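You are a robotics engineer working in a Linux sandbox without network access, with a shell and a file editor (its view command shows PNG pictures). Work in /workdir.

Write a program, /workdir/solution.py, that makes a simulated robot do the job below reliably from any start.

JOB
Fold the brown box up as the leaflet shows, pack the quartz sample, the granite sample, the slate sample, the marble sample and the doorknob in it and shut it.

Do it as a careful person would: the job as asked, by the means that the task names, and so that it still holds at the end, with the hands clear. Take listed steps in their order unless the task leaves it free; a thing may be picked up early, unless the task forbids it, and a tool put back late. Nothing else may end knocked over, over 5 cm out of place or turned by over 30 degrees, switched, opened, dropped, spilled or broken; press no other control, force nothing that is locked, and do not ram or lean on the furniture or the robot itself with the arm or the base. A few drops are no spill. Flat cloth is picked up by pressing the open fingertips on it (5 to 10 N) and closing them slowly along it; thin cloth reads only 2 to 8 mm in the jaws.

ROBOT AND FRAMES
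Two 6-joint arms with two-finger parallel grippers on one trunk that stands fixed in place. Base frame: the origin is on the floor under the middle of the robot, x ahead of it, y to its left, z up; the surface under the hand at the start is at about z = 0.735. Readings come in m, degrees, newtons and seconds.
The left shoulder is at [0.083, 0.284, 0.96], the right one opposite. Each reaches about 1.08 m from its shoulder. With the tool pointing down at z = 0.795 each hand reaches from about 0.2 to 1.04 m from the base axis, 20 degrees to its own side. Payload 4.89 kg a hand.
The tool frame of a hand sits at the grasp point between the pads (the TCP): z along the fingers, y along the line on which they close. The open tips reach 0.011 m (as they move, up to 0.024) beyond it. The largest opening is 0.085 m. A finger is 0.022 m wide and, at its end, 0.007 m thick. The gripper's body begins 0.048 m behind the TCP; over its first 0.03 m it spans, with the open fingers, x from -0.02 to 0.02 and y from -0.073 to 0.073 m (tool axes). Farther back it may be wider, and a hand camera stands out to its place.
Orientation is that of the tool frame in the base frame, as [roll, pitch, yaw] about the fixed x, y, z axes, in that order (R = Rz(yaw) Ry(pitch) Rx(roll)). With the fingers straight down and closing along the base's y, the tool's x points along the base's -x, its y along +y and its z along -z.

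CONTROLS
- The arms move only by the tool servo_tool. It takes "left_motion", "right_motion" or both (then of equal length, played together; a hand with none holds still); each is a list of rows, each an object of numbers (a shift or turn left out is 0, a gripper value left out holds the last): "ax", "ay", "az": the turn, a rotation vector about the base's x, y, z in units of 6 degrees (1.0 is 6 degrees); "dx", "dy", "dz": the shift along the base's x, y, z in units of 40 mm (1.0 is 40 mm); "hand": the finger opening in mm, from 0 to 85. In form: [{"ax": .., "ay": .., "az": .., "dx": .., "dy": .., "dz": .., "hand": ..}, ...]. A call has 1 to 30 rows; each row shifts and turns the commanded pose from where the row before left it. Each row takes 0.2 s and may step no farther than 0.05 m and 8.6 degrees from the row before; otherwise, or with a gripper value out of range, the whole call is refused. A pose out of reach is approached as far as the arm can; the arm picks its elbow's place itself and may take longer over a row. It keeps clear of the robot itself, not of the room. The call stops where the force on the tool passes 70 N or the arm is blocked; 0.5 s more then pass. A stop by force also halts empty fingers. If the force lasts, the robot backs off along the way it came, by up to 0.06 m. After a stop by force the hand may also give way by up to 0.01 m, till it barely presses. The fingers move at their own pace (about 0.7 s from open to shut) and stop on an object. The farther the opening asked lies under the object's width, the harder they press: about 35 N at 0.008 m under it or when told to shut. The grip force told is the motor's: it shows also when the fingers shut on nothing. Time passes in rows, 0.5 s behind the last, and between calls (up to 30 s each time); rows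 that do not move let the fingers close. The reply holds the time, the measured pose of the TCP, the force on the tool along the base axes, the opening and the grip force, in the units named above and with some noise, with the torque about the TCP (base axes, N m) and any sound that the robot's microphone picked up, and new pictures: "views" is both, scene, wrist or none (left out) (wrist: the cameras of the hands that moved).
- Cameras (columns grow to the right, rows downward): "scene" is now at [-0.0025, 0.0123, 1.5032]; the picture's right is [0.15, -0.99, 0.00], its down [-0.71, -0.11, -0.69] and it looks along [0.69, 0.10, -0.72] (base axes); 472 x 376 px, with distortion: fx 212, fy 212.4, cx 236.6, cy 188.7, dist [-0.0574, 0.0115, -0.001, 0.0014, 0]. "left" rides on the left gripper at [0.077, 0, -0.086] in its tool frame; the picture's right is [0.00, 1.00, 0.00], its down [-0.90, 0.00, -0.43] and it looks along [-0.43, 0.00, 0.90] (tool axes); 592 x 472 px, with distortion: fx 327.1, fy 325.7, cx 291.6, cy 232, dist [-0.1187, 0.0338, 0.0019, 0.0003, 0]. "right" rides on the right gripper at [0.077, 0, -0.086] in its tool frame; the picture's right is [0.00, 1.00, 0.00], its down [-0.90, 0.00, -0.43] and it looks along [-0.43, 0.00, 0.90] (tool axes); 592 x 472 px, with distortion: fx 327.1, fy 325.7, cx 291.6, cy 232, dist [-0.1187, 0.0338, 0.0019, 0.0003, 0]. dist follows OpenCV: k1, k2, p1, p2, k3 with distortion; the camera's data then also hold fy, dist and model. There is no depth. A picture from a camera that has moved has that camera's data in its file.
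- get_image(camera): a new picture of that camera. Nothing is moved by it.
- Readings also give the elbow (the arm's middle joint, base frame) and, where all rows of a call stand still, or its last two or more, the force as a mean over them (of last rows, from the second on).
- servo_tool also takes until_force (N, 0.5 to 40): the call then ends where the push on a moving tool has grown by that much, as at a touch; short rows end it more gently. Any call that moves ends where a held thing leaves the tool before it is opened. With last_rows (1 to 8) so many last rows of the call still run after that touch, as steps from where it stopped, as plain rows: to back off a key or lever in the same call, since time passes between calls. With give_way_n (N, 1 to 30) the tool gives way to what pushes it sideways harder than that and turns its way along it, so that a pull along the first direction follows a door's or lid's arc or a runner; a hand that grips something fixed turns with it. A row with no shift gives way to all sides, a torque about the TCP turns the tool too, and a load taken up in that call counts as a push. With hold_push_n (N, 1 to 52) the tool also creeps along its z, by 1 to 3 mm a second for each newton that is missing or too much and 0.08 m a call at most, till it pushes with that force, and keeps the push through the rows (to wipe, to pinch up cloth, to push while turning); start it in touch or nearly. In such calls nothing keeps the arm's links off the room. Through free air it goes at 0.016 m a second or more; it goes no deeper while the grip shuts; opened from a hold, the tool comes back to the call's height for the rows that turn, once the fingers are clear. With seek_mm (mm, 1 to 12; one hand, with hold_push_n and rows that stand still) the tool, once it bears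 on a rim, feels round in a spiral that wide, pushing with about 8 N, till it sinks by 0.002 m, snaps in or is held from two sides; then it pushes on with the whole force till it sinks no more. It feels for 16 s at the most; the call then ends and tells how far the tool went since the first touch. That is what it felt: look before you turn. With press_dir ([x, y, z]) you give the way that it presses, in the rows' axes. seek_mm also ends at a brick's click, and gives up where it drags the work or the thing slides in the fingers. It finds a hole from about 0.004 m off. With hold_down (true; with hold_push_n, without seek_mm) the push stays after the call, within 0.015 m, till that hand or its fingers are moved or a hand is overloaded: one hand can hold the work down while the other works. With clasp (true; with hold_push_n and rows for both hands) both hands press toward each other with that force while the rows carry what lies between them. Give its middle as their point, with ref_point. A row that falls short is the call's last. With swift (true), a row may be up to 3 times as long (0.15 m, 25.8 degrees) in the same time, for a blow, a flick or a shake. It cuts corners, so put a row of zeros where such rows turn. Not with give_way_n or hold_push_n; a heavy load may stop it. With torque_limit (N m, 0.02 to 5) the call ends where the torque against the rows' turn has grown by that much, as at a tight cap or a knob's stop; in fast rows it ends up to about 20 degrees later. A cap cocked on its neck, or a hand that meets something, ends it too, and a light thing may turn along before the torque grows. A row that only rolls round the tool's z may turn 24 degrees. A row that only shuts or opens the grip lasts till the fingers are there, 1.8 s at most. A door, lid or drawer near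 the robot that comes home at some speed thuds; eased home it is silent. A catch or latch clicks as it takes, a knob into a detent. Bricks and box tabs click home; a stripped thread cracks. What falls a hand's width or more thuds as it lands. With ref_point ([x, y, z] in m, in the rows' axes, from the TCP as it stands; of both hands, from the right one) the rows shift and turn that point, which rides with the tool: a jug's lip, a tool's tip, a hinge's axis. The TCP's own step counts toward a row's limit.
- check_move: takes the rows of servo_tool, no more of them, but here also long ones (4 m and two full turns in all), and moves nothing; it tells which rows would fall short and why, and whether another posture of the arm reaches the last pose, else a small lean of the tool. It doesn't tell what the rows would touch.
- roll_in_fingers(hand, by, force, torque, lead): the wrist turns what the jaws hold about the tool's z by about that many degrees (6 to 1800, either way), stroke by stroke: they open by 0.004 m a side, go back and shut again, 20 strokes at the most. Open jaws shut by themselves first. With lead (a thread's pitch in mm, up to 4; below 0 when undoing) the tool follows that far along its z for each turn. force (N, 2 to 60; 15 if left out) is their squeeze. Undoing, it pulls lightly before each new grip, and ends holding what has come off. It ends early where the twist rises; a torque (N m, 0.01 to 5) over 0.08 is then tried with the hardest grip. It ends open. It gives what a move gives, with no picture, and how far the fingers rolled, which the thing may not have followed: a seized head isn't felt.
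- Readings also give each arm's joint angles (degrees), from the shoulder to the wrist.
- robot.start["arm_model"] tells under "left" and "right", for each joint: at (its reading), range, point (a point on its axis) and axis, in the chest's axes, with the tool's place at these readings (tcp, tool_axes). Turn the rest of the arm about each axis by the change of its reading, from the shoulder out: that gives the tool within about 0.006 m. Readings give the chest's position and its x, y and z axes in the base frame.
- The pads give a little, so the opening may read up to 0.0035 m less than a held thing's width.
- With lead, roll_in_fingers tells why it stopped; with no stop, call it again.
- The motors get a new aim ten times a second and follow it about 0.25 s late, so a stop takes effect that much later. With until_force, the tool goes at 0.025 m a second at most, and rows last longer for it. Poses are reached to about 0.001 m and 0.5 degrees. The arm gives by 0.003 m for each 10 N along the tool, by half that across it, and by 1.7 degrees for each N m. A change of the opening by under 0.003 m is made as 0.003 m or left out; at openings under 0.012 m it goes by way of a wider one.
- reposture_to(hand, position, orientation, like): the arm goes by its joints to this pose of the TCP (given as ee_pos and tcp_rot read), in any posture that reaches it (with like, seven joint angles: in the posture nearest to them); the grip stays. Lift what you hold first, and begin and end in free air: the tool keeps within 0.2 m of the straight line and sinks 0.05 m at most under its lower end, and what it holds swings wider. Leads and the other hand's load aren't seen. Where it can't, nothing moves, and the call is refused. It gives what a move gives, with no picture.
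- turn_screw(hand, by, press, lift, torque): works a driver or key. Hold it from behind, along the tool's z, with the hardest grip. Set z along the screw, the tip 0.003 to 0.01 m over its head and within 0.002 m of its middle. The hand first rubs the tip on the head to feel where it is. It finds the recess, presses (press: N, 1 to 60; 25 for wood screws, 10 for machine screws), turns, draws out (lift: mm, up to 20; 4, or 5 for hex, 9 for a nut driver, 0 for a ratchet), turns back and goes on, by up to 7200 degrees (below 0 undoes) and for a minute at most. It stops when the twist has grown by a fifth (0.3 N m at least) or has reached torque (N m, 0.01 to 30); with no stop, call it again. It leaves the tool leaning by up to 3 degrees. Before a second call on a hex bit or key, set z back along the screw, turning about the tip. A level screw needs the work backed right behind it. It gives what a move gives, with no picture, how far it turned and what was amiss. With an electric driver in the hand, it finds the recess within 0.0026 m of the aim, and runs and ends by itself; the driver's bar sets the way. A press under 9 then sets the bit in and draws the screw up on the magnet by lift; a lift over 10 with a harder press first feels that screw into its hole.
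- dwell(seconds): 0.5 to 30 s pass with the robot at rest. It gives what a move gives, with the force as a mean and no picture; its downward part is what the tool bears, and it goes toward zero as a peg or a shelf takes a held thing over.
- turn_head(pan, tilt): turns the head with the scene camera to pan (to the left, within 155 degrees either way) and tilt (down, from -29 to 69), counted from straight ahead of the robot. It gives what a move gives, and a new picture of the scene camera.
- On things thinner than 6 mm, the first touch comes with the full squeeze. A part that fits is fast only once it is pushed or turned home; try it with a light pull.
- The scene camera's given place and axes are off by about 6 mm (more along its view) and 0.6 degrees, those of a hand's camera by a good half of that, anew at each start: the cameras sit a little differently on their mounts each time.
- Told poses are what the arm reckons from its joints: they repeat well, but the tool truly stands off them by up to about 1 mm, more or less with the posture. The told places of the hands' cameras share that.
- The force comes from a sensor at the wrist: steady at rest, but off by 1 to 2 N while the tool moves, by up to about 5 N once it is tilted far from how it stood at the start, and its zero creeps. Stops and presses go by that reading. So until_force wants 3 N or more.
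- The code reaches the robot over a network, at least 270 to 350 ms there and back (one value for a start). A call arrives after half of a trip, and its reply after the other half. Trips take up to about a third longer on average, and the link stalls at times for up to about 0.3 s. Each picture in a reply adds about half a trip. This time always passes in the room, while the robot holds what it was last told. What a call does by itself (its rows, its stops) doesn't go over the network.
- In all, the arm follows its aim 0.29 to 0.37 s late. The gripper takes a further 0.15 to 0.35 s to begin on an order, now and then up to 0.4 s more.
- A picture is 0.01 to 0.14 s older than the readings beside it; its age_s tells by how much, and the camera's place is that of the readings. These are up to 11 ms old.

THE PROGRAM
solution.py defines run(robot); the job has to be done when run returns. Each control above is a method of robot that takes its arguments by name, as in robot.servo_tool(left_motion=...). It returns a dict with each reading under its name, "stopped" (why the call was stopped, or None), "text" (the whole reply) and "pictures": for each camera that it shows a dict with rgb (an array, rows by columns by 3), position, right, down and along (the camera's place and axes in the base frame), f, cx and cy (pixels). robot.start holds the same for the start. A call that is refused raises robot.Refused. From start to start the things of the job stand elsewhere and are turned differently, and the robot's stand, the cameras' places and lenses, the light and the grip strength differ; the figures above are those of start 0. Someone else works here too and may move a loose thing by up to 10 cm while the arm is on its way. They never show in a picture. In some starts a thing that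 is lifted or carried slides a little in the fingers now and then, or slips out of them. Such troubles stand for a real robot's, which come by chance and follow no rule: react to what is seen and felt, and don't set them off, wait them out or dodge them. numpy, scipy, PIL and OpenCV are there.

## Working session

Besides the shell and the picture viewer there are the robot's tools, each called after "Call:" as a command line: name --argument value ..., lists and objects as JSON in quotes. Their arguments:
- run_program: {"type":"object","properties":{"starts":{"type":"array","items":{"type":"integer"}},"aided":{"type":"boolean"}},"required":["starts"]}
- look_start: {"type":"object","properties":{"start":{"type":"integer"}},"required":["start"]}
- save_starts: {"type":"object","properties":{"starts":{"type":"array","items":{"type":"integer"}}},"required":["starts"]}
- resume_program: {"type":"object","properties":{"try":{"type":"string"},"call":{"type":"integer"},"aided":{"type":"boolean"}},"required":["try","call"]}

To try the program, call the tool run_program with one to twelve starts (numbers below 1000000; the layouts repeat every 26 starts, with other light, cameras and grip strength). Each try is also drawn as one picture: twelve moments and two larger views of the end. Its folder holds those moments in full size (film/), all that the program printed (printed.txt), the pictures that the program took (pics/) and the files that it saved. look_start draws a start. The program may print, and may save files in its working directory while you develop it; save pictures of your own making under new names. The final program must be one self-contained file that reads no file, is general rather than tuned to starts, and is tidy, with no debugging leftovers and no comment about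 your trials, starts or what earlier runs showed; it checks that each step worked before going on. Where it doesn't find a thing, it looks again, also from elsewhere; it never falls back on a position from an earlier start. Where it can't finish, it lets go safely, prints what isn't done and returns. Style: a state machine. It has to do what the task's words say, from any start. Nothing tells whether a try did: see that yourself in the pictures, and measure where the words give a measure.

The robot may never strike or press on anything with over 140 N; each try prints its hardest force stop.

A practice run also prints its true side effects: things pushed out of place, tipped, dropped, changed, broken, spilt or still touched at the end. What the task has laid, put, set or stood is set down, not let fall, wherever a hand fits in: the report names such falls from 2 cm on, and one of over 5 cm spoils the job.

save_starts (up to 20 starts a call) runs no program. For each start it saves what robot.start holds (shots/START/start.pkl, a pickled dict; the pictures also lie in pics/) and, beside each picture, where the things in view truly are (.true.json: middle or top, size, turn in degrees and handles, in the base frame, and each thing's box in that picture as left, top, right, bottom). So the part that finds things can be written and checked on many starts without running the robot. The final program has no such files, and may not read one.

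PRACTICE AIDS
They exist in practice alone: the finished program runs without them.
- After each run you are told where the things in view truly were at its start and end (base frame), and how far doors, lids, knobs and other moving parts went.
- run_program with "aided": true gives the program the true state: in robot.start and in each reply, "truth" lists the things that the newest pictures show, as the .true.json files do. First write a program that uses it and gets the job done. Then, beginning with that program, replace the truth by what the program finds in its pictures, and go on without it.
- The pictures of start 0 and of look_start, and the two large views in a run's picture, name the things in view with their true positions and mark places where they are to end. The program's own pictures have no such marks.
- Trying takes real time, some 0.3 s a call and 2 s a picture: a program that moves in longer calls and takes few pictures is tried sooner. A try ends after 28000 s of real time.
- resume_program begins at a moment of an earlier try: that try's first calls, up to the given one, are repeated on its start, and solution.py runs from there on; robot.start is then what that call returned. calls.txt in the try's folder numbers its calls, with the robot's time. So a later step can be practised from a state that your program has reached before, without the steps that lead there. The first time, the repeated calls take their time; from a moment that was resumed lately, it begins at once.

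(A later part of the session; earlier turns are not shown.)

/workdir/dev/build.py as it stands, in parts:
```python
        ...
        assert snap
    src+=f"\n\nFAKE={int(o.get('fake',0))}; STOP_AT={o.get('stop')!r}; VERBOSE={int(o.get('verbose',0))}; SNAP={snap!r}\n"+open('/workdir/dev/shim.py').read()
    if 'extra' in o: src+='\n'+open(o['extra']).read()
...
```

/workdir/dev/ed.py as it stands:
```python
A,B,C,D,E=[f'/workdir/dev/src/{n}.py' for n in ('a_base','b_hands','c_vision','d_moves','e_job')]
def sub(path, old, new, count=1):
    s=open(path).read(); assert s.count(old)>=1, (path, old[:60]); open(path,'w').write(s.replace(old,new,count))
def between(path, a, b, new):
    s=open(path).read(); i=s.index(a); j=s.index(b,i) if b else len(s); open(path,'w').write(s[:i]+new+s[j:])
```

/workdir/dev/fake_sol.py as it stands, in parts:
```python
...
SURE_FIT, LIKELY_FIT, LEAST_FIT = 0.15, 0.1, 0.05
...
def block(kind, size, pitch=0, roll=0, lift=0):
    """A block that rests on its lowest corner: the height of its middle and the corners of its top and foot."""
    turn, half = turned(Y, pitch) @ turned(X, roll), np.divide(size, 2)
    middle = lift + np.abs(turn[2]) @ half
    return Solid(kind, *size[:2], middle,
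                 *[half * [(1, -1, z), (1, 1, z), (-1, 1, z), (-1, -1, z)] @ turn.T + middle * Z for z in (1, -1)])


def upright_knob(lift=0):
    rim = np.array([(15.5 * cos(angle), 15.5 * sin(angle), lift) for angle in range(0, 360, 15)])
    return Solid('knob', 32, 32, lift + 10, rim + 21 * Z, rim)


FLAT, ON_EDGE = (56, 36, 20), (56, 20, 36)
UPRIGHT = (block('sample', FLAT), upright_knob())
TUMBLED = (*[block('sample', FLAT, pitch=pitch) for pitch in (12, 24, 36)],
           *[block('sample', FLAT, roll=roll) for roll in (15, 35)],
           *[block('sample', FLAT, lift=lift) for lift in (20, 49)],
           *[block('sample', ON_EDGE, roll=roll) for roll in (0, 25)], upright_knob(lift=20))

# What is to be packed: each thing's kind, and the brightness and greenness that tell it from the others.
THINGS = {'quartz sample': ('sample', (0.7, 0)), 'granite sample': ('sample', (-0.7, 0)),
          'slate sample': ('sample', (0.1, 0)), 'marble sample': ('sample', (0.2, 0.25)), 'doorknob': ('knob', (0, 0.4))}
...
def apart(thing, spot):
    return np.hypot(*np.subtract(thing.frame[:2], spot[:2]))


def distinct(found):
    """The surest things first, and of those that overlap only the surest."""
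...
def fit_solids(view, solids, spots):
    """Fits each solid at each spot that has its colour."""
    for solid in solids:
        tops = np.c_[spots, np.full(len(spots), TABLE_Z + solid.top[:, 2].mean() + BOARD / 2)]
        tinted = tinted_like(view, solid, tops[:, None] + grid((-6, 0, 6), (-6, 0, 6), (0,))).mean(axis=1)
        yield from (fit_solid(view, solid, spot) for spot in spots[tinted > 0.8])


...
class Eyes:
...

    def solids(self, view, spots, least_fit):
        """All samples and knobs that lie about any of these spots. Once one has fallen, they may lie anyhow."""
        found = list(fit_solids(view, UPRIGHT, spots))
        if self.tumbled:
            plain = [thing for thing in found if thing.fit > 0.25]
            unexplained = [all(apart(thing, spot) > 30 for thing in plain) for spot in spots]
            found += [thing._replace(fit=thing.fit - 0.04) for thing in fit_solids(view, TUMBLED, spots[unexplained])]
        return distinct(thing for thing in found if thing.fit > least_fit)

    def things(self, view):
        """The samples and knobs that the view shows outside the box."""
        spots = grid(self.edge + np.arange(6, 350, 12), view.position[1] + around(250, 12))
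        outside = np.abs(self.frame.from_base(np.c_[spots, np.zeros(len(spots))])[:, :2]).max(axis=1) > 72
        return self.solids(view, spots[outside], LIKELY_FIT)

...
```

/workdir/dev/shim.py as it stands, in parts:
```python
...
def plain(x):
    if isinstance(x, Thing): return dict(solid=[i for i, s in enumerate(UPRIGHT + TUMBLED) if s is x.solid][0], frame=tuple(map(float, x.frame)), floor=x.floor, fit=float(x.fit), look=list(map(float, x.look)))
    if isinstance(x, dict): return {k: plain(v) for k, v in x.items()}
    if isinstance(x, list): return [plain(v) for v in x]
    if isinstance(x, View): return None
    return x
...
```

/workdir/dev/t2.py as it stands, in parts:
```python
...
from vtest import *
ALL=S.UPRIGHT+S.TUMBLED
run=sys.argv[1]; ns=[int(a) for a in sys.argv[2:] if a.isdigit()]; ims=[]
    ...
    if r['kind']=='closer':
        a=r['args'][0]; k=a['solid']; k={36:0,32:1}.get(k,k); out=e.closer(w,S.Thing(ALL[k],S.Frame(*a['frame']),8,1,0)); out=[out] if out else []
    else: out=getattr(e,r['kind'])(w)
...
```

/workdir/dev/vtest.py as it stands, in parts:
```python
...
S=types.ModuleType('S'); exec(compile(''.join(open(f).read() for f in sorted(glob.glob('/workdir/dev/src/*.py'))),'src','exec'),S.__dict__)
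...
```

Call:
run_program --starts '[0,1,3,15,16,18]' --aided true

```text
start 0: the program ran to its end; ended at 1780 s after 423 calls; force stops 0; side effects: slate sample was let fall 2 cm into its place; picture: runs/042_start0/film.png
truly, at the start (base frame, m): brown box middle [0.674, 0.248, 0.736], turned -3.0 degrees; quartz sample middle [0.67, -0.091, 0.753], turned -90.0 degrees; brown box inside top [0.674, 0.25, 0.738], turned -3.0 degrees; granite sample middle [0.67, -0.023, 0.753], turned -90.0 degrees; slate sample middle [0.756, -0.091, 0.753], turned -90.0 degrees; marble sample middle [0.756, -0.023, 0.753], turned -90.0 degrees; doorknob middle [0.832, -0.057, 0.754], turned -90.0 degrees; brown box back wall middle [0.68, 0.354, 0.736], turned to -0.0 degrees (shut 90.0, open 0.0); brown box left back ear middle [0.58, 0.359, 0.736], turned to 0.0 degrees (shut 90.0, open 0.0); brown box lid middle [0.687, 0.454, 0.736], turned to 0.0 degrees (shut 90.0, open 0.0); brown box left lid wing middle [0.596, 0.463, 0.736], turned to 0.0 degrees (shut 90.0, open 0.0); brown box right back ear middle [0.781, 0.347, 0.736], turned to 0.0 degrees (shut 90.0, open 0.0); brown box right lid wing middle [0.777, 0.452, 0.736], turned to 0.0 degrees (shut 90.0, open 0.0); brown box left side middle [0.574, 0.254, 0.736], turned to -0.0 degrees (shut 90.0, open 0.0); brown box lid flap middle [0.692, 0.55, 0.736], turned to 0.0 degrees (shut 90.0, open 0.0); blue swatch board middle [0.75, -0.057, 0.739], turned -90.0 degrees
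truly, at the end (base frame, m): brown box middle [0.601, 0.13, 0.736], turned 0.0 degrees; quartz sample middle [0.567, 0.093, 0.748], turned -91.0 degrees; brown box inside top [0.601, 0.132, 0.738], turned 0.0 degrees; granite sample middle [0.634, 0.093, 0.748], turned -91.0 degrees; slate sample middle [0.608, 0.067, 0.775], turned -90.0 degrees; marble sample middle [0.555, 0.144, 0.762], turned -90.0 degrees; doorknob middle [0.583, 0.145, 0.749], turned -112.0 degrees; brown box left side middle [0.524, 0.131, 0.761], turned to 88.6 degrees (shut 90.0, open 0.0); brown box left back ear middle [0.552, 0.208, 0.761], turned to 91.3 degrees (shut 90.0, open 0.0); brown box wall top middle [0.601, 0.052, 0.785], turned to 79.2 degrees (shut 90.0, open 0.0); brown box lid flap middle [0.602, 0.392, 0.845], turned to 63.2 degrees (shut 90.0, open 0.0); brown box left front ear middle [0.553, 0.052, 0.761], turned to 89.6 degrees (shut 90.0, open 0.0); brown box inner wall middle [0.601, 0.055, 0.762], turned to 99.8 degrees (shut 90.0, open 0.0); brown box front wall middle [0.601, 0.048, 0.761], turned to 89.5 degrees (shut 90.0, open 0.0); brown box right back ear middle [0.652, 0.207, 0.761], turned to 91.6 degrees (shut 90.0, open 0.0); brown box back wall middle [0.602, 0.233, 0.747], turned to 27.0 degrees (shut 90.0, open 0.0)
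truly, parts that move: brown box back wall turns from 90 (shut) to 0 (open) degrees: -0 at the start, -0.7 to 88.7 on the way, 27 at the end; brown box left back ear turns from 90 (shut) to 0 (open) degrees: 0 at the start, -45.3 to 172 on the way, 91.3 at the end; brown box lid turns from 90 (shut) to 0 (open) degrees: 0 at the start, -1 to 0.1 on the way, -1 at the end; brown box left lid wing turns from 90 (shut) to 0 (open) degrees: 0 at the start, 0 to 172 on the way, 98.9 at the end; brown box right back ear turns from 90 (shut) to 0 (open) degrees: 0 at the start, -44.5 to 172 on the way, 91.6 at the end; brown box right lid wing turns from 90 (shut) to 0 (open) degrees: 0 at the start, 0 to 172 on the way, 95 at the end; brown box left side turns from 90 (shut) to 0 (open) degrees: -0 at the start, -0 to 150.8 on the way, 88.6 at the end; brown box lid flap turns from 90 (shut) to 0 (open) degrees: 0 at the start, 0 to 120.9 on the way, 63.2 at the end
The thing has slipped out of the fingers.
The thing has slipped out of the fingers.
Trouble while trying to pack: the thing is not in the grip
Trouble while trying to pack: the thing is not in the grip
Trouble while trying to pack: the thing is not in the grip
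Trouble while trying to pack: the fingers came down on something
Trouble while trying to pack: the thing is not in the grip
Trouble while trying to pack: the thing is not in the grip
Trouble while trying to pack: out of reach
Could not lift the right hand: out of reach
The thing has slipped out of the fingers.
Could not pack: it does not come right.
Not done: pack; swing_lid; shut_lid; slide_back.
END t1780 n423 ns=89 nfe=90 nbe=91 fbe=92 fl=63 F=90 T=79 I=100 B=27 {'pack': 16}

start 1: the program ran to its end; ended at 846 s after 322 calls; force stops 0; side effects: none; picture: runs/042_start1/film.png
truly, at the start (base frame, m): brown box middle [0.756, 0.144, 0.736], turned 7.0 degrees; quartz sample middle [0.716, -0.202, 0.753], turned -91.0 degrees; brown box inside top [0.756, 0.146, 0.738], turned 7.0 degrees; granite sample middle [0.716, -0.134, 0.753], turned -91.0 degrees; slate sample middle [0.802, -0.203, 0.753], turned -91.0 degrees; marble sample middle [0.802, -0.135, 0.753], turned -91.0 degrees; doorknob middle [0.878, -0.17, 0.754], turned -91.0 degrees; brown box left back ear middle [0.644, 0.237, 0.736], turned to 0.0 degrees (shut 90.0, open 0.0); brown box left side middle [0.656, 0.132, 0.736], turned to -0.0 degrees (shut 90.0, open 0.0); brown box left lid wing middle [0.641, 0.341, 0.736], turned to 0.0 degrees (shut 90.0, open 0.0); blue swatch board middle [0.796, -0.169, 0.739], turned -91.0 degrees; brown box back wall middle [0.743, 0.249, 0.736], turned to -0.0 degrees (shut 90.0, open 0.0); brown box left front ear middle [0.669, 0.026, 0.736], turned to -0.0 degrees (shut 90.0, open 0.0); brown box lid middle [0.731, 0.349, 0.736], turned to 0.0 degrees (shut 90.0, open 0.0); brown box front wall middle [0.769, 0.039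, 0.736], turned to -0.0 degrees (shut 90.0, open 0.0); brown box lid flap middle [0.72, 0.444, 0.736], turned to 0.0 degrees (shut 90.0, open 0.0)
truly, at the end (base frame, m): brown box middle [0.688, 0.022, 0.736], turned 2.0 degrees; brown box inside top [0.688, 0.023, 0.738], turned 2.0 degrees; slate sample middle [0.653, 0.036, 0.748], turned -89.0 degrees; marble sample middle [0.72, 0.037, 0.748], turned -89.0 degrees; doorknob middle [0.687, 0.076, 0.749], turned -1.0 degrees; brown box wall top middle [0.69, -0.057, 0.785], turned to 77.8 degrees (shut 90.0, open 0.0); brown box lid middle [0.688, 0.028, 0.783], turned to 92.4 degrees (shut 90.0, open 0.0); brown box lid flap middle [0.69, -0.049, 0.762], turned to 87.5 degrees (shut 90.0, open 0.0); brown box inner wall middle [0.69, -0.053, 0.762], turned to 101.2 degrees (shut 90.0, open 0.0); brown box front wall middle [0.69, -0.06, 0.761], turned to 89.5 degrees (shut 90.0, open 0.0); brown box right front ear middle [0.737, -0.056, 0.761], turned to 89.6 degrees (shut 90.0, open 0.0); brown box right lid wing middle [0.757, 0.027, 0.765], turned to 97.8 degrees (shut 90.0, open 0.0); brown box right side middle [0.765, 0.024, 0.761], turned to 89.3 degrees (shut 90.0, open 0.0); brown box left front ear middle [0.642, -0.058, 0.761], turned to 89.6 degrees (shut 90.0, open 0.0); brown box left lid wing middle [0.618, 0.023, 0.765], turned to 98.4 degrees (shut 90.0, open 0.0); brown box left side middle [0.611, 0.02, 0.761], turned to 89.3 degrees (shut 90.0, open 0.0)
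truly, parts that move: brown box left back ear turns from 90 (shut) to 0 (open) degrees: 0 at the start, -51.7 to 172 on the way, 89.5 at the end; brown box left side turns from 90 (shut) to 0 (open) degrees: -0 at the start, -0 to 152.6 on the way, 89.3 at the end; brown box left lid wing turns from 90 (shut) to 0 (open) degrees: 0 at the start, 0 to 172 on the way, 98.4 at the end; brown box back wall turns from 90 (shut) to 0 (open) degrees: -0 at the start, -0 to 90.5 on the way, 88.6 at the end; brown box left front ear turns from 90 (shut) to 0 (open) degrees: -0 at the start, -51.7 to 152.8 on the way, 89.6 at the end; brown box lid turns from 90 (shut) to 0 (open) degrees: 0 at the start, -1.3 to 92.4 on the way, 92.4 at the end; brown box front wall turns from 90 (shut) to 0 (open) degrees: -0 at the start, -0 to 91.4 on the way, 89.5 at the end; brown box lid flap turns from 90 (shut) to 0 (open) degrees: 0 at the start, 0 to 121.7 on the way, 87.5 at the end
The thing has slipped out of the fingers.
The thing has slipped out of the fingers.
The thing has slipped out of the fingers.
The box is folded, packed and shut.
END t845 n322 fs=89 nfe=90 ffe=90 fw=98 fl=88 F=90 T=78 I=101 lid=92 {'raise_front': 2, 'pack': 9}

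start 3: the program ran to its end; ended at 908 s after 389 calls; force stops 0; side effects: quartz sample was let fall 5 cm into its place; picture: runs/042_start3/film.png
truly, at the start (base frame, m): brown box middle [0.744, 0.085, 0.736], turned -2.0 degrees; quartz sample middle [0.689, -0.25, 0.753], turned -90.0 degrees; brown box inside top [0.744, 0.086, 0.738], turned -2.0 degrees; granite sample middle [0.69, -0.182, 0.753], turned -90.0 degrees; slate sample middle [0.775, -0.25, 0.753], turned -90.0 degrees; marble sample middle [0.776, -0.182, 0.753], turned -90.0 degrees; doorknob middle [0.851, -0.216, 0.754], turned -90.0 degrees; brown box left side middle [0.643, 0.088, 0.736], turned to -0.0 degrees (shut 90.0, open 0.0); brown box left back ear middle [0.646, 0.193, 0.736], turned to 0.0 degrees (shut 90.0, open 0.0); brown box left front ear middle [0.64, -0.019, 0.736], turned to -0.0 degrees (shut 90.0, open 0.0); blue swatch board middle [0.769, -0.216, 0.739], turned -90.0 degrees; brown box back wall middle [0.747, 0.191, 0.736], turned to -0.0 degrees (shut 90.0, open 0.0); brown box front wall middle [0.74, -0.021, 0.736], turned to -0.0 degrees (shut 90.0, open 0.0); brown box left lid wing middle [0.66, 0.297, 0.736], turned to 0.0 degrees (shut 90.0, open 0.0); brown box wall top middle [0.739, -0.048, 0.736], turned to -0.0 degrees (shut 90.0, open 0.0); brown box inner wall middle [0.739, -0.075, 0.736], turned to 0.0 degrees (shut 90.0, open 0.0)
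truly, at the end (base frame, m): brown box middle [0.691, -0.022, 0.736], turned 0.0 degrees; brown box inside top [0.691, -0.021, 0.738], turned 0.0 degrees; marble sample middle [0.721, -0.006, 0.748], turned -90.0 degrees; doorknob middle [0.69, 0.032, 0.749], turned 0.0 degrees; brown box wall top middle [0.69, -0.101, 0.785], turned to 79.1 degrees (shut 90.0, open 0.0); brown box lid middle [0.691, -0.015, 0.784], turned to 93.1 degrees (shut 90.0, open 0.0); brown box lid flap middle [0.69, -0.093, 0.763], turned to 86.6 degrees (shut 90.0, open 0.0); brown box inner wall middle [0.69, -0.097, 0.762], turned to 99.9 degrees (shut 90.0, open 0.0); brown box front wall middle [0.69, -0.104, 0.761], turned to 89.5 degrees (shut 90.0, open 0.0); brown box right lid wing middle [0.76, -0.019, 0.765], turned to 97.2 degrees (shut 90.0, open 0.0); brown box right front ear middle [0.738, -0.101, 0.761], turned to 89.6 degrees (shut 90.0, open 0.0); brown box right side middle [0.767, -0.023, 0.761], turned to 89.3 degrees (shut 90.0, open 0.0); brown box left front ear middle [0.643, -0.101, 0.761], turned to 89.6 degrees (shut 90.0, open 0.0); brown box left lid wing middle [0.621, -0.018, 0.765], turned to 98.5 degrees (shut 90.0, open 0.0); brown box left side middle [0.614, -0.022, 0.761], turned to 89.3 degrees (shut 90.0, open 0.0); brown box right back ear middle [0.741, 0.056, 0.761], turned to 89.5 degrees (shut 90.0, open 0.0)
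truly, parts that move: brown box left side turns from 90 (shut) to 0 (open) degrees: -0 at the start, -0 to 152.5 on the way, 89.3 at the end; brown box left back ear turns from 90 (shut) to 0 (open) degrees: 0 at the start, -51.1 to 172 on the way, 89.5 at the end; brown box left front ear turns from 90 (shut) to 0 (open) degrees: -0 at the start, -51.2 to 155.5 on the way, 89.6 at the end; brown box back wall turns from 90 (shut) to 0 (open) degrees: -0 at the start, -0.5 to 90.5 on the way, 87.5 at the end; brown box front wall turns from 90 (shut) to 0 (open) degrees: -0 at the start, -0 to 91.4 on the way, 89.5 at the end; brown box left lid wing turns from 90 (shut) to 0 (open) degrees: 0 at the start, 0 to 172 on the way, 98.5 at the end; brown box wall top turns from 90 (shut) to 0 (open) degrees: -0 at the start, -0 to 80.9 on the way, 79.1 at the end; brown box inner wall turns from 90 (shut) to 0 (open) degrees: 0 at the start, 0 to 120.8 on the way, 99.9 at the end
The thing has slipped out of the fingers.
The thing has slipped out of the fingers.
The thing has slipped out of the fingers.
The box is folded, packed and shut.
END t908 n389 fs=89 nfe=90 ffe=90 fw=97 fl=87 F=90 T=79 I=100 lid=93 {'pack': 12}

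start 15: the program ran to its end; ended at 939 s after 325 calls; force stops 0; side effects: none; picture: runs/042_start15/film.png
truly, at the start (base frame, m): brown box middle [0.793, 0.068, 0.736], turned 8.0 degrees; quartz sample middle [0.734, -0.252, 0.753], turned -85.0 degrees; brown box inside top [0.792, 0.07, 0.738], turned 8.0 degrees; granite sample middle [0.728, -0.184, 0.753], turned -85.0 degrees; slate sample middle [0.82, -0.244, 0.753], turned -85.0 degrees; marble sample middle [0.814, -0.176, 0.753], turned -85.0 degrees; doorknob middle [0.893, -0.204, 0.754], turned -85.0 degrees; brown box left back ear middle [0.679, 0.159, 0.736], turned to 0.0 degrees (shut 90.0, open 0.0); brown box left side middle [0.693, 0.055, 0.736], turned to -0.0 degrees (shut 90.0, open 0.0); brown box left lid wing middle [0.674, 0.264, 0.736], turned to 0.0 degrees (shut 90.0, open 0.0); brown box back wall middle [0.778, 0.173, 0.736], turned to -0.0 degrees (shut 90.0, open 0.0); brown box left front ear middle [0.708, -0.052, 0.736], turned to -0.0 degrees (shut 90.0, open 0.0); brown box lid middle [0.764, 0.273, 0.736], turned to 0.0 degrees (shut 90.0, open 0.0); brown box front wall middle [0.807, -0.036, 0.736], turned to -0.0 degrees (shut 90.0, open 0.0); blue swatch board middle [0.811, -0.211, 0.739], turned -85.0 degrees; brown box wall top middle [0.811, -0.063, 0.736], turned to -0.0 degrees (shut 90.0, open 0.0)
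truly, at the end (base frame, m): brown box middle [0.734, -0.021, 0.736], turned 0.0 degrees; brown box inside top [0.734, -0.019, 0.738], turned 0.0 degrees; slate sample middle [0.7, -0.006, 0.748], turned -90.0 degrees; marble sample middle [0.766, -0.005, 0.756], turned 90.0 degrees; doorknob middle [0.734, 0.033, 0.749], turned 7.0 degrees; brown box wall top middle [0.734, -0.099, 0.785], turned to 78.6 degrees (shut 90.0, open 0.0); brown box lid middle [0.734, -0.014, 0.783], turned to 92.6 degrees (shut 90.0, open 0.0); brown box lid flap middle [0.734, -0.091, 0.763], turned to 87.3 degrees (shut 90.0, open 0.0); brown box inner wall middle [0.734, -0.096, 0.762], turned to 100.4 degrees (shut 90.0, open 0.0); brown box front wall middle [0.734, -0.103, 0.761], turned to 89.5 degrees (shut 90.0, open 0.0); brown box right lid wing middle [0.804, -0.017, 0.765], turned to 95.8 degrees (shut 90.0, open 0.0); brown box right front ear middle [0.781, -0.099, 0.761], turned to 89.6 degrees (shut 90.0, open 0.0); brown box right side middle [0.811, -0.021, 0.761], turned to 89.3 degrees (shut 90.0, open 0.0); brown box left front ear middle [0.686, -0.099, 0.761], turned to 89.6 degrees (shut 90.0, open 0.0); brown box left lid wing middle [0.664, -0.017, 0.765], turned to 98.2 degrees (shut 90.0, open 0.0); brown box left side middle [0.657, -0.021, 0.761], turned to 89.3 degrees (shut 90.0, open 0.0)
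truly, parts that move: brown box left back ear turns from 90 (shut) to 0 (open) degrees: 0 at the start, -52.8 to 172 on the way, 89.5 at the end; brown box left side turns from 90 (shut) to 0 (open) degrees: -0 at the start, -0 to 152.9 on the way, 89.3 at the end; brown box left lid wing turns from 90 (shut) to 0 (open) degrees: 0 at the start, 0 to 172 on the way, 98.2 at the end; brown box back wall turns from 90 (shut) to 0 (open) degrees: -0 at the start, -0.1 to 90.5 on the way, 88.3 at the end; brown box left front ear turns from 90 (shut) to 0 (open) degrees: -0 at the start, -52.9 to 152.5 on the way, 89.6 at the end; brown box lid turns from 90 (shut) to 0 (open) degrees: 0 at the start, -0.9 to 92.6 on the way, 92.6 at the end; brown box front wall turns from 90 (shut) to 0 (open) degrees: -0 at the start, -0 to 91.2 on the way, 89.5 at the end; brown box wall top turns from 90 (shut) to 0 (open) degrees: -0 at the start, -0 to 80.3 on the way, 78.6 at the end
The thing has slipped out of the fingers.
The thing has slipped out of the fingers.
The thing has slipped out of the fingers.
The box is folded, packed and shut.
END t938 n325 fs=89 nfe=90 ffe=90 fw=96 fl=87 F=90 T=79 I=100 lid=93 {'raise_front': 2, 'pack': 10}

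start 16: the program ran to its end; ended at 861 s after 369 calls; force stops 0; side effects: none; picture: runs/042_start16/film.png
truly, at the start (base frame, m): brown box middle [0.775, 0.124, 0.736], turned -14.0 degrees; quartz sample middle [0.77, -0.191, 0.753], turned -90.0 degrees; brown box inside top [0.775, 0.125, 0.738], turned -14.0 degrees; granite sample middle [0.77, -0.123, 0.753], turned -90.0 degrees; slate sample middle [0.856, -0.191, 0.753], turned -90.0 degrees; marble sample middle [0.856, -0.123, 0.753], turned -90.0 degrees; doorknob middle [0.932, -0.157, 0.754], turned -90.0 degrees; brown box left side middle [0.677, 0.148, 0.736], turned to -0.0 degrees (shut 90.0, open 0.0); brown box left front ear middle [0.651, 0.043, 0.736], turned to -0.0 degrees (shut 90.0, open 0.0); brown box left back ear middle [0.702, 0.25, 0.736], turned to 0.0 degrees (shut 90.0, open 0.0); brown box front wall middle [0.749, 0.021, 0.736], turned to -0.0 degrees (shut 90.0, open 0.0); brown box wall top middle [0.743, -0.006, 0.736], turned to -0.0 degrees (shut 90.0, open 0.0); brown box inner wall middle [0.736, -0.032, 0.736], turned to 0.0 degrees (shut 90.0, open 0.0); brown box back wall middle [0.8, 0.226, 0.736], turned to -0.0 degrees (shut 90.0, open 0.0); brown box left lid wing middle [0.737, 0.348, 0.736], turned to 0.0 degrees (shut 90.0, open 0.0); brown box right side middle [0.872, 0.099, 0.736], turned to -0.0 degrees (shut 90.0, open 0.0)
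truly, at the end (base frame, m): brown box middle [0.739, 0.029, 0.736], turned -2.0 degrees; brown box inside top [0.739, 0.03, 0.738], turned -2.0 degrees; slate sample middle [0.706, 0.044, 0.748], turned -92.0 degrees; marble sample middle [0.773, 0.041, 0.748], turned -92.0 degrees; doorknob middle [0.741, 0.082, 0.749], turned 0.0 degrees; brown box wall top middle [0.737, -0.05, 0.785], turned to 84.3 degrees (shut 90.0, open 0.0); brown box lid middle [0.739, 0.036, 0.784], turned to 93.2 degrees (shut 90.0, open 0.0); brown box lid flap middle [0.737, -0.042, 0.763], turned to 86.4 degrees (shut 90.0, open 0.0); brown box inner wall middle [0.737, -0.046, 0.761], turned to 94.8 degrees (shut 90.0, open 0.0); brown box front wall middle [0.737, -0.053, 0.761], turned to 89.4 degrees (shut 90.0, open 0.0); brown box right lid wing middle [0.81, 0.031, 0.765], turned to 95.7 degrees (shut 90.0, open 0.0); brown box right side middle [0.816, 0.027, 0.761], turned to 90.0 degrees (shut 90.0, open 0.0); brown box left front ear middle [0.69, -0.049, 0.761], turned to 89.6 degrees (shut 90.0, open 0.0); brown box left lid wing middle [0.67, 0.035, 0.765], turned to 98.3 degrees (shut 90.0, open 0.0); brown box left side middle [0.663, 0.031, 0.761], turned to 89.5 degrees (shut 90.0, open 0.0); brown box back wall middle [0.741, 0.111, 0.761], turned to 87.4 degrees (shut 90.0, open 0.0)
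truly, parts that move: brown box left side turns from 90 (shut) to 0 (open) degrees: -0 at the start, -0 to 151.4 on the way, 89.5 at the end; brown box left front ear turns from 90 (shut) to 0 (open) degrees: -0 at the start, -47.2 to 154.8 on the way, 89.6 at the end; brown box left back ear turns from 90 (shut) to 0 (open) degrees: 0 at the start, -47.2 to 172 on the way, 89.4 at the end; brown box front wall turns from 90 (shut) to 0 (open) degrees: -0 at the start, -0 to 91 on the way, 89.4 at the end; brown box wall top turns from 90 (shut) to 0 (open) degrees: -0 at the start, -0 to 96.5 on the way, 84.3 at the end; brown box inner wall turns from 90 (shut) to 0 (open) degrees: 0 at the start, 0 to 108.8 on the way, 94.8 at the end; brown box back wall turns from 90 (shut) to 0 (open) degrees: -0 at the start, -0.1 to 90.5 on the way, 87.4 at the end; brown box left lid wing turns from 90 (shut) to 0 (open) degrees: 0 at the start, 0 to 172 on the way, 98.3 at the end
The thing has slipped out of the fingers.
The thing has slipped out of the fingers.
The thing has slipped out of the fingers.
The box is folded, packed and shut.
END t860 n369 fs=90 nfe=90 ffe=90 fw=96 fl=86 F=89 T=84 I=95 lid=93 {'place_blank': 3, 'pack': 11}

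start 18: the program ran to its end; ended at 776 s after 344 calls; force stops 0; side effects: granite sample was let fall 3 cm into its place; picture: runs/042_start18/film.png
truly, at the start (base frame, m): brown box middle [0.815, 0.201, 0.736], turned 32.0 degrees; quartz sample middle [0.742, -0.141, 0.753], turned -91.0 degrees; brown box inside top [0.814, 0.202, 0.738], turned 32.0 degrees; granite sample middle [0.742, -0.073, 0.753], turned -91.0 degrees; slate sample middle [0.828, -0.142, 0.753], turned -91.0 degrees; marble sample middle [0.828, -0.074, 0.753], turned -91.0 degrees; doorknob middle [0.904, -0.108, 0.754], turned -91.0 degrees; brown box left lid wing middle [0.627, 0.331, 0.736], turned to 0.0 degrees (shut 90.0, open 0.0); brown box left back ear middle [0.674, 0.237, 0.736], turned to 0.0 degrees (shut 90.0, open 0.0); blue swatch board middle [0.822, -0.107, 0.739], turned -91.0 degrees; brown box lid middle [0.706, 0.376, 0.736], turned to -0.0 degrees (shut 90.0, open 0.0); brown box back wall middle [0.759, 0.29, 0.736], turned to -0.0 degrees (shut 90.0, open 0.0); brown box lid flap middle [0.655, 0.457, 0.736], turned to 0.0 degrees (shut 90.0, open 0.0); brown box right lid wing middle [0.781, 0.426, 0.736], turned to 0.0 degrees (shut 90.0, open 0.0); brown box left side middle [0.729, 0.147, 0.736], turned to 0.0 degrees (shut 90.0, open 0.0); brown box right back ear middle [0.844, 0.343, 0.736], turned to 0.0 degrees (shut 90.0, open 0.0)
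truly, at the end (base frame, m): brown box middle [0.74, 0.081, 0.736], turned -1.0 degrees; brown box inside top [0.74, 0.083, 0.738], turned -1.0 degrees; slate sample middle [0.707, 0.097, 0.748], turned -91.0 degrees; marble sample middle [0.774, 0.097, 0.748], turned -90.0 degrees; doorknob middle [0.742, 0.135, 0.749], turned 0.0 degrees; brown box lid middle [0.74, 0.088, 0.784], turned to 92.3 degrees (shut 90.0, open 0.0); brown box wall top middle [0.739, 0.003, 0.785], turned to 78.6 degrees (shut 90.0, open 0.0); brown box lid flap middle [0.739, 0.011, 0.764], turned to 87.5 degrees (shut 90.0, open 0.0); brown box inner wall middle [0.739, 0.007, 0.762], turned to 100.3 degrees (shut 90.0, open 0.0); brown box right lid wing middle [0.81, 0.084, 0.766], turned to 97.8 degrees (shut 90.0, open 0.0); brown box front wall middle [0.739, -0.001, 0.761], turned to 89.5 degrees (shut 90.0, open 0.0); brown box right front ear middle [0.787, 0.002, 0.761], turned to 89.6 degrees (shut 90.0, open 0.0); brown box right side middle [0.817, 0.08, 0.761], turned to 89.2 degrees (shut 90.0, open 0.0); brown box left front ear middle [0.692, 0.003, 0.761], turned to 89.6 degrees (shut 90.0, open 0.0); brown box left lid wing middle [0.671, 0.086, 0.766], turned to 98.4 degrees (shut 90.0, open 0.0); brown box left side middle [0.663, 0.082, 0.761], turned to 89.2 degrees (shut 90.0, open 0.0)
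truly, parts that move: brown box left lid wing turns from 90 (shut) to 0 (open) degrees: 0 at the start, 0 to 172 on the way, 98.4 at the end; brown box left back ear turns from 90 (shut) to 0 (open) degrees: 0 at the start, -47.6 to 172 on the way, 89.4 at the end; brown box lid turns from 90 (shut) to 0 (open) degrees: -0 at the start, -1 to 92.3 on the way, 92.3 at the end; brown box back wall turns from 90 (shut) to 0 (open) degrees: -0 at the start, -0.4 to 90.6 on the way, 88.1 at the end; brown box lid flap turns from 90 (shut) to 0 (open) degrees: 0 at the start, 0 to 117.2 on the way, 87.5 at the end; brown box right lid wing turns from 90 (shut) to 0 (open) degrees: 0 at the start, 0 to 172 on the way, 97.8 at the end; brown box left side turns from 90 (shut) to 0 (open) degrees: 0 at the start, 0 to 151.5 on the way, 89.2 at the end; brown box right back ear turns from 90 (shut) to 0 (open) degrees: 0 at the start, -50.9 to 172 on the way, 89.4 at the end
The thing has slipped out of the fingers.
The thing has slipped out of the fingers.
Trouble while trying to pack: there is no room for the fingers
The thing has slipped out of the fingers.
The box is folded, packed and shut.
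END t775 n344 fs=89 nfe=90 ffe=90 fw=98 fl=88 F=90 T=79 I=100 lid=92 {'place_blank': 4, 'pack': 9}
```

```bash
cd /workdir
cat > dev/pk.sh <<'P'
#!/bin/bash
# pk.sh RUN : the packing story
grep -v SNAP /workdir/runs/$1/trace.txt | awk '/ pack /{p=1} /swing_lid/{p=0} p' | grep -E "contents|closer|things|DROP|TILT|PRINT|[0-9]g \||picture" | grep -v picture | sed 's/ servo / /; s/array//g; s/  */ /g; s/\[ /[/g; s/ | .*//; s/ cpu.*//; s/Trouble while trying to pack//; s/ EYES//' | cut -c1-${2:-200}
P
chmod +x dev/pk.sh; dev/pk.sh 042_start0 | grep -v "^ things" | head -90
```

```text
 contents
 closer :[669.8 -92.1 -0.5] s0 z8 f0.32 qua[-0.2 -1.1];
#180 t480 pack R[73.5 -220.6 10.9] f[0.2 0. 0.5] w36.1g
#181 t485 pack R[-32.1 -18.8 35.1] f[0.1 -0.4 -0.5] w36.1g
#182 t488 pack R[-31.9 -19. 5.9] f[0.5 0.2 0.9] w36.1g
#185 t494 pack R[-32.1 -19. 15.9] f[-0.5 0.1 -0.2] w36.1g
#186 t496 pack R[-32.3 -37. 18.9] f[0.8 0.3 -1.3] w36.1g
#187 t497 pack R[-32.2 -37. 15.8] f[0.5 -0.3 0.5] w36.1g
 contents [-34. -37.7] -1 s0 f0.37;
 closer :[670. -24.1 0. ] s0 z8 f0.19 gra[-0. -1.1];
#196 t514 pack R[72.1 -153.7 11.5] f[1.8 0. 0.5] w36.1g
#197 t518 pack R[34.2 -19.1 35.1] f[0.2 0.4 -0.9] w36.1g
#198 t521 pack R[34.5 -19. 6.1] f[1.6 0.1 2.1] w36.1g
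#201 t526 pack R[35.1 -19. 16.1] f[0.7 -0.2 -0.2] w36.1g
#202 t528 pack R[35.5 -36.8 19.1] f[0.1 0.1 -0.6] w36.1g
#203 t530 pack R[35.7 -36.7 16. ] f[0.7 0.4 0.3] w36.1g
 contents [-33.5 -37.8] -1 s0 f0.38; [34. -37.8] 0 s0 f0.33;
 closer :[756. -92. -0.6] s0 z8 f0.23 sla[0. -1.];
#212 t548 pack R[160.3 -218.5 11.8] f[0.7 -0.1 1. ] w36.1g
DROP at [119. -195. 52.]
PRINT The thing has slipped out of the fingers.
 contents [-33.4 -37.9] -1 s0 f0.38; [33.9 -37.9] 0 s0 f0.33;
 closer :[734.9 -80.5 -0.5] s0 z8 f0.13 sla[-0.1 -0.5];
#224 t595 pack R[138. -207.7 13. ] f[1.3 0.5 0.7] w36.1g
DROP at [14. -45. 69.]
PRINT The thing has slipped out of the fingers.
 TILT slate sample [8. -63. 40.] -90.0 85 [0.757, 0.794]
 contents [-33.8 -37.8] -1 s0 f0.37; [33.7 -37.8] 1 s0 f0.29;
 closer None
PRINT : the thing is not in the grip
 TILT slate sample [8. -63. 40.] -90.0 85 [0.757, 0.794]
 contents [-33.8 -37.8] -1 s0 f0.37; [33.6 -37.9] 1 s0 f0.29;
 closer None
PRINT : the thing is not in the grip
 TILT slate sample [8. -63. 40.] -90.0 85 [0.757, 0.794]
 contents [-33.8 -37.8] -1 s0 f0.37; [33.7 -37.8] 1 s0 f0.29;
 closer None
PRINT : the thing is not in the grip
 TILT slate sample [8. -62. 40.] -90.0 85 [0.757, 0.794]
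 contents [-33.6 -37.8] -1 s0 f0.37; [33.7 -37.8] 0 s0 f0.28;
 closer None
PRINT : the fingers came down on something
 TILT slate sample [8. -63. 40.] -90.0 85 [0.757, 0.794]
 contents [-33.6 -37.8] -1 s0 f0.37; [33.7 -37.9] 1 s0 f0.29;
 closer None
PRINT : the thing is not in the grip
 TILT slate sample [8. -62. 40.] -90.0 85 [0.757, 0.794]
 contents [-34.2 -37.8] -1 s0 f0.37; [33.2 -38. ] 0 s0 f0.28;
 closer None
PRINT : the thing is not in the grip
 TILT slate sample [8. -62. 40.] -90.0 85 [0.757, 0.794]
 contents [-34.1 -37.8] -1 s0 f0.37; [33.3 -38. ] 1 s0 f0.29;
 closer None
#356 t1475 pack R[226.3 -184.2 21.2] f[0.5 -0.5 -0.3] w31.1g
#357 t1481 pack R[-32.5 15.4 45.7] f[0.7 -0.1 -1.2] w31.1g
#358 t1484 pack R[-32.1 15.7 16.2] f[0.1 -0.6 1.2] w31.1g
 TILT slate sample [7. -62. 40.] -90.0 85 [0.757, 0.794]
 contents [-33.4 -37.9] -1 s0 f0.37; [-24.2 14.8] 9 s1 f0.30; [34.1 -37.8] 1 s0 f0.28;
 closer None
PRINT : out of reach
PRINT Could not lift the right hand: out of reach
 TILT slate sample [8. -62. 40.] -90.0 85 [0.757, 0.794]
 contents [-33.7 -37.9] -1 s0 f0.37; [-24.3 14.5] -14 s1 f0.30; [33.7 -37.8] 0 s0 f0.28;
 closer :[755.8 -24.5 -0.6] s0 z8 f0.27 mar[-0.2 -1.5];
#396 t1711 pack R[158.7 -150.9 11.8] f[0.6 0. 0.1] w36.1g
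#397 t1716 pack R[-31.5 14.9 35.2] f[0.6 -0.4 -0.6] w36.1g
#398 t1718 pack R[-31.5 15.3 28.6] f[0.8 -0.4 1.3] w36.1g
 TILT slate sample [8. -62. 40.] -90.0 85 [0.757, 0.794]
 contents [-33.6 -37.9] -1 s0 f0.37; [33.7 -37.7] 0 s0 f0.28; [-33.1 14.9] -1 s7 f0.24;
 closer :[570.9 143.8 -1.8] s7 z2 f0.31 mar[1.9 -1.2];
#407 t1744 pack R[-30. 13.2 24.6] f[0.1 0. 1.1] w36.1g
DROP at [-32. 15. 53.]
PRINT The thing has slipped out of the fingers.
 TILT slate sample [8. -62. 40.] -90.0 85 [0.757, 0.794]
 TILT marble sample [-47. 10. 29.] -89.0 40 [0.738, 0.79]
 contents [-34.3 -37.7] -1 s0 f0.37; [33.2 -38. ] 0 s0 f0.29; [-45.6 13.5] 5 s0 f0.21;
 closer :[554.2 140. -1.5] s7 z2 f0.17 mar[-0.8 -1. ];
#417 t1770 pack R[-46.6 9.9 25.2] f[0.8 -0.7 0.5] w36.1g
#418 t1772 pack R[-32.3 15. 36.1] f[-0.5 -0.7 0.8] w36.1g
#419 t1773 pack R[-32.6 15.1 35.4] f[-0.4 -0.5 0.2] w36.1g
 TILT slate sample [7. -62. 40.] -90.0 84 [0.756, 0.794]
 TILT marble sample [-48. 14. 27.] -90.0 36 [0.738, 0.787]
PRINT Could not pack: it does not come right.
```

```bash
cd /workdir && dev/pk.sh 042_start3 | grep -v "^ things" | head -60; echo; dev/pk.sh 042_start18 | grep -v "^ things" | head -40
```

```text
 contents
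 closer :[689.6 -249.2 0.2] s0 z8 f0.34 qua[0.6 0.8];
#221 t490 pack R[45.3 -224.1 11.4] f[-0.3 -0.5 1.4] w36.0g
DROP at [15. -112. 69.]
PRINT The thing has slipped out of the fingers.
 TILT quartz sample [19. -109. 18.] -84.0 90 [0.735, 0.771]
 contents
 closer :[666. -133.3 6.5] s9 z2 f0.29 qua[0. 0.7];
#233 t527 pack R[18.7 -111. 10.8] f[-0.1 0.6 0.9] w56.0g
#234 t530 pack R[42.8 -224.2 51.1] f[0.2 0.6 -0.1] w56.0g
#235 t533 pack R[43. -224.3 20.4] f[-0.4 0.8 0.4] w56.0g
 TILT quartz sample [42. -223. 26.] 174.0 90 [0.743, 0.779]
 contents
 closer :[689.6 -246.9 7. ] s9 z8 f0.27 qua[0.6 1.1];
#246 t570 pack R[45. -221. 19.9] f[-0.2 -0.3 1.2] w20.0g
#247 t574 pack R[-31.8 -18.8 41.4] f[-0.1 -0.1 -0.2] w20.0g
#248 t577 pack R[-31.1 -19.2 15. ] f[-0.1 -0.4 0.9] w20.0g
#251 t583 pack R[-33. -18.9 17. ] f[-0.1 -0.6 0.5] w20.0g
#252 t585 pack R[-33.1 -37.1 19.6] f[0.3 -0.2 -0.8] w20.0g
#253 t586 pack R[-33.3 -37. 17. ] f[-0.4 -0. 1.5] w20.0g
 TILT quartz sample [-34. -37. 21.] 144.0 90 [0.738, 0.774]
 contents [-34.1 -29.5] 0 s10 f0.36;
 closer :[614.9 -60.8 0.2] s9 z2 f0.33 qua[0.9 1.2];
#262 t606 pack R[-32.5 -35.9 16.2] f[-0.1 -0.1 0.7] w20.0g
DROP at [-32. -19. 61.]
PRINT The thing has slipped out of the fingers.
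 TILT quartz sample [-36. -22. 21.] 141.0 90 [0.738, 0.774]
 contents [-34.7 -22.3] 2 s9 f0.35;
 closer :[614.2 -46. 1.3] s9 z2 f0.32 qua[1.2 0. ];
#272 t625 pack R[-33.2 -21.6 13.5] f[-0.5 -0.3 1.6] w20.0g
DROP at [-33. -19. 58.]
PRINT The thing has slipped out of the fingers.
 TILT quartz sample [-34. -20. 21.] 140.0 90 [0.738, 0.774]
 contents [-33.9 -20. ] 1 s9 f0.35;
 closer :[615.6 -43. 0.8] s9 z2 f0.32 qua[1.6 1. ];
#282 t645 pack R[-31.5 -20.7 14.4] f[-0.2 -0.7 0.9] w20.0g
#283 t647 pack R[-31.7 -19.7 42.3] f[-0.4 -0.3 -0.4] w20.0g
#284 t651 pack R[-31.2 -19.5 14.2] f[0. -0.3 0.4] w20.0g
#287 t657 pack R[-31.4 -19.7 16.4] f[-0.3 -0.6 0.1] w20.0g
#288 t658 pack R[-32. -38. 19.3] f[0.6 0.2 -0.6] w20.0g
#289 t660 pack R[-32.5 -37.6 16.4] f[0.3 0.1 0.8] w20.0g
 TILT quartz sample [-35. -38. 21.] 144.0 90 [0.738, 0.774]
 contents [-34.4 -29.8] 0 s10 f0.36;
 closer :[614.6 -59.8 -0.6] s9 z2 f0.32 qua[1.6 1.2];
#298 t679 pack R[-31.9 -36.5 15.5] f[0.4 -0.1 0.1] w20.0g
#299 t682 pack R[-31.7 -19.1 43.6] f[-0.5 -0.7 -0.8] w20.0g
#300 t685 pack R[-31.1 -19.1 15.5] f[-0.9 -0.4 1. ] w20.0g
#303 t690 pack R[-31.1 -19.1 16.7] f[-0.4 -0.7 0.6] w20.0g
#304 t692 pack R[-31.3 -36.4 20.2] f[0.8 0.1 -1.3] w20.0g
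#305 t694 pack R[-31.6 -36.5 16.7] f[0.5 0.4 0.2] w20.0g
 TILT quartz sample [-34. -37. 21.] 143.0 90 [0.738, 0.774]
 contents [-34.5 -37. ] 0 s9 f0.36;
 closer :[689.9 -181.3 0.4] s0 z8 f0.21 gra[-0.1 0.7];
#314 t715 pack R[44.5 -158.2 11.7] f[-0.3 -0.3 0.7] w36.0g
#315 t718 pack R[34.4 -19. 35.6] f[0.2 -0.4 -0.7] w36.0g
#316 t722 pack R[34.7 -19. 6.7] f[0.5 -0.3 0.2] w36.0g
#319 t727 pack R[34.4 -20. 15.9] f[-0.1 -0.9 -0.1] w36.0g
#320 t728 pack R[33.8 -38.7 19.3] f[0.2 -0.3 -1.1] w36.0g
#321 t730 pack R[34. -38.8 15.8] f[0.4 0.5 0.6] w36.0g
 TILT quartz sample [-35. -37. 21.] 126.0 90 [0.738, 0.774]

 contents
 closer :[741.6 -140.5 -0.5] s0 z8 f0.35 qua[-0.4 0.5];
#213 t503 pack R[47.7 -222.8 11.7] f[-0.1 -0.1 1.4] w36.0g
#214 t507 pack R[-31.7 -19.1 35.7] f[-0.4 -0.1 -0.6] w36.0g
#215 t511 pack R[-31.6 -19.2 6.7] f[0.1 0. 0.7] w36.0g
#218 t516 pack R[-31.7 -19.5 16.1] f[-0.8 -0.2 0.1] w36.0g
#219 t517 pack R[-32. -37.2 19.2] f[-0.4 -0.1 -1.1] w36.0g
#220 t519 pack R[-32. -37. 16.] f[-0.4 -0. 0.7] w36.0g
 contents [-32.7 -37. ] -0 s0 f0.39;
 closer :[742.6 -72.6 -0.6] s0 z8 f0.20 gra[0.6 0.4];
#231 t537 pack R[47.7 -155.2 11.1] f[0. -0.3 0.7] w36.0g
DROP at [33. -20. 69.]
PRINT The thing has slipped out of the fingers.
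 contents [-32.6 -37.1] -0 s0 f0.40; [34.8 -32. ] 9 s0 f0.32;
 closer :[734. 49.8 7.6] s0 z2 f0.35 gra[1. -0.2];
#243 t557 pack R[43.4 -31.4 16.4] f[-0.5 -0.2 0.4] w36.0g
DROP at [39. -25. 78.]
PRINT The thing has slipped out of the fingers.
 contents [-32.7 -37. ] -0 s0 f0.40; [33.9 -33. ] 10 s0 f0.33;
 closer :[732.8 48.7 9.4] s0 z2 f0.35 gra[0.8 -0.3];
PRINT : there is no room for the fingers
 contents [-32.4 -37.1] -0 s0 f0.40; [34.1 -33. ] 10 s0 f0.33;
 closer :[827.8 -140.7 -0.2] s0 z8 f0.22 sla[-0.2 1.3];
#263 t590 pack R[134.2 -221.3 11.9] f[-0.6 0.5 1.1] w36.0g
DROP at [54. -164. 62.]
PRINT The thing has slipped out of the fingers.
 contents [-32.5 -37. ] 0 s0 f0.40; [34. -32.9] 10 s0 f0.32;
 closer :[766.6 -95.2 0.9] s0 z8 f0.28 sla[0.6 0.8];
#278 t624 pack R[72.1 -176.2 10.9] f[-1.2 -0.1 1.4] w36.0g
#279 t628 pack R[-32.7 15. 34.7] f[-0.6 -0.1 -0.7] w36.0g
#280 t632 pack R[-31.7 15.1 5.7] f[-0.2 0.2 0.7] w36.0g
 contents [-33.2 -38.4] -0 s0 f0.41; [-33.2 15.2] -0 s0 f0.33; [33.4 -33. ] 10 s0 f0.32;
 closer :[828.2 -73.1 -0.4] s0 z8 f0.30 mar[0.2 0.9];
#291 t650 pack R[131.8 -154. 11.4] f[-0.5 -0.2 0.4] w36.0g
#292 t654 pack R[33.5 14.9 34.6] f[-0.2 -0.5 -0.6] w36.0g
#293 t657 pack R[34. 15.5 15.4] f[-0.8 0.1 -1.2] w36.0g
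 contents [-32.6 -38.6] -0 s0 f0.41; [33.8 15.8] 0 s0 f0.39; [-33. 15.2] -0 s0 f0.34; [33.8 -37.6] 9 s0 f0.33;
 closer :[903.7 -108. -18.7] s1 z8 f0.35 doo[-0.3 -0. ];
#306 t687 pack R[210.2 -187.3 12.2] f[-0.5 -0.6 0.7] w31.6g
#307 t693 pack R[-0.2 56.2 35. ] f[-0.2 0.7 -1.2] w31.6g
```

```bash
cd /workdir && python3 - <<'P'
import sys; sys.path.insert(0,'dev')
from ed import *
between(C,"UPRIGHT = (block","# What is to be packed","""UPRIGHT = (block('sample', FLAT), upright_knob())
TOPPLED = (*[block('sample', FLAT, lift=lift) for lift in (20, 49)],
           *[block('sample', ON_EDGE, lift=lift) for lift in (0, 20)], upright_knob(lift=20))
LEANING = (*[block('sample', FLAT, pitch=pitch) for pitch in (12, 24, 36)],
           *[block('sample', FLAT, roll=roll, lift=lift) for roll, lift in ((15, 0), (35, 0), (35, 20))],
           *[block('sample', ON_EDGE, roll=25, lift=lift) for lift in (0, 20)])

""")
between(C,"    def solids(self","    def things(self",'''    def solids(self, view, spots, least_fit):
        """All samples and knobs that lie about any of these spots. Once one has fallen, they may lie anyhow."""
        found = [thing for thing in fit_solids(view, UPRIGHT, spots) if thing.fit > least_fit]
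        for solids, doubt in ((TOPPLED, 0.03), (LEANING, 0.06)) if self.tumbled else ():
            plain = [thing for thing in found if thing.fit > 0.25]
            unexplained = [all(apart(thing, spot) > 20 for thing in plain) for spot in spots]
            found += [thing._replace(fit=thing.fit - doubt) for thing in fit_solids(view, solids, spots[unexplained])
                      if thing.fit - doubt > SURE_FIT]
        return distinct(found)

''')
for f in ('dev/shim.py','dev/t2.py'):
    s=open(f).read().replace('UPRIGHT + TUMBLED','UPRIGHT + TOPPLED + LEANING').replace('S.UPRIGHT+S.TUMBLED','S.UPRIGHT+S.TOPPLED+S.LEANING'); open(f,'w').write(s)
s=open('dev/t2.py').read().replace("k={36:0,32:1}.get(k,k);","k=1 if k in (1,32,11) else 0;"); open('dev/t2.py','w').write(s)
P
grep -v SNAP runs/042_start0/trace.txt | grep -B1 -E "EYES (contents|things)" | grep picture | awk '{print $1}' | tr -d '#' | tr '\n' ' '; grep -v SNAP runs/042_start0/trace.txt | sed -n '/DROP at \[ 14/,$p' | grep -E "picture|things" | head -16 | sed 's/  */ /g; s/\[ /[/g; s/|.*//' | cut -c1-260
```

```text
3 98 219 231 233 235 237 239 241 253 255 257 259 261 263 275 277 279 281 283 295 297 307 309 311 313 315 317 329 331 333 335 337 339 351 364 366 381 383 385 387 389 391 #229 picture x1 right 
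#231 picture x1 right 
 EYES things :[832.6 -59.3 5.7] s1 z8 f0.33 doo[0.6 -2.3]; :[756.4 -24.9 -0.6] s0 z8 f0.30 mar[0.4 -1.9]; cpu 9.8
#233 picture x1 right 
 EYES things :[832. -59.5 13.2] s1 z8 f0.33 doo[0. -2.5]; :[752.7 -27.1 -181.8] s5 z8 f0.25 mar[-3.3 -4.1]; cpu 13.6
#235 picture x1 right 
 EYES things :[832.5 -58.4 7.4] s1 z8 f0.35 doo[0.5 -1.4]; :[756.7 -24.2 -0.4] s0 z8 f0.32 mar[0.7 -1.2]; :[871.4 -134.5 107.2] s6 z2 f0.12 doo[39.4 -77.5]; cpu 14.9
#237 picture x1 right 
 EYES things :[831.1 -59.1 -9.3] s1 z8 f0.32 doo[-0.9 -2.1]; :[755.7 -24.2 -0.5] s0 z8 f0.28 mar[-0.3 -1.2]; cpu 11.8
#239 picture x1 right 
 EYES things :[833.2 -59. -7.6] s1 z8 f0.33 doo[1.2 -2. ]; :[757.7 -24.9 -0.3] s0 z8 f0.32 mar[1.7 -1.9]; :[874.9 -141.7 114.4] s6 z2 f0.13 doo[42.9 -84.7]; :[727.4 -51.2 1.6] s8 z8 f0.12 mar[-28.6 -28.2]; cpu 26.3
#241 picture x1 right 
 EYES things :[832.7 -60.1 -11.1] s1 z8 f0.30 doo[0.7 -3.1]; :[756.4 -25.1 -0.8] s0 z8 f0.27 mar[0.4 -2.1]; :[863. -138. 25.8] s4 z2 f0.19 doo[31. -81.]; :[822.2 -26.3 -181.6] s4 z2 f0.18 doo[-9.8 30.7]; :[717.4 -29.6 -0.2] s8 z8 f0.15 mar[-38.6 -6.6]; cpu 40.
#243 picture x1 right 
#251 picture x1 right 
#253 picture x1 right 
```

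```bash
cd /workdir && python3 dev/t2.py 042_start0 229 231 241 243 251 draw
```

```text
229 contents qua s0 f0.37 d1 dz-2 t0 | gra s0 f0.29 d2 dz-2 t0 | sla s5 f0.23 d2 dz-0 t85 cpu2.4
231 things doo s1 f0.33 d2 dz-1 t0 | mar s0 f0.30 d2 dz0 t0 cpu15.4
241 things doo s1 f0.30 d3 dz-1 t0 | mar s0 f0.27 d2 dz0 t0 | FALSE s9 f0.17 d87 dz7 t0 | FALSE s9 f0.16 d32 dz7 t0 | FALSE s3 f0.16 d39 dz49 t0 cpu43.9
243 closer  cpu0.6
251 contents qua s0 f0.37 d1 dz-2 t0 | gra s0 f0.29 d2 dz-2 t0 | sla s5 f0.23 d2 dz-0 t85 cpu2.5
```

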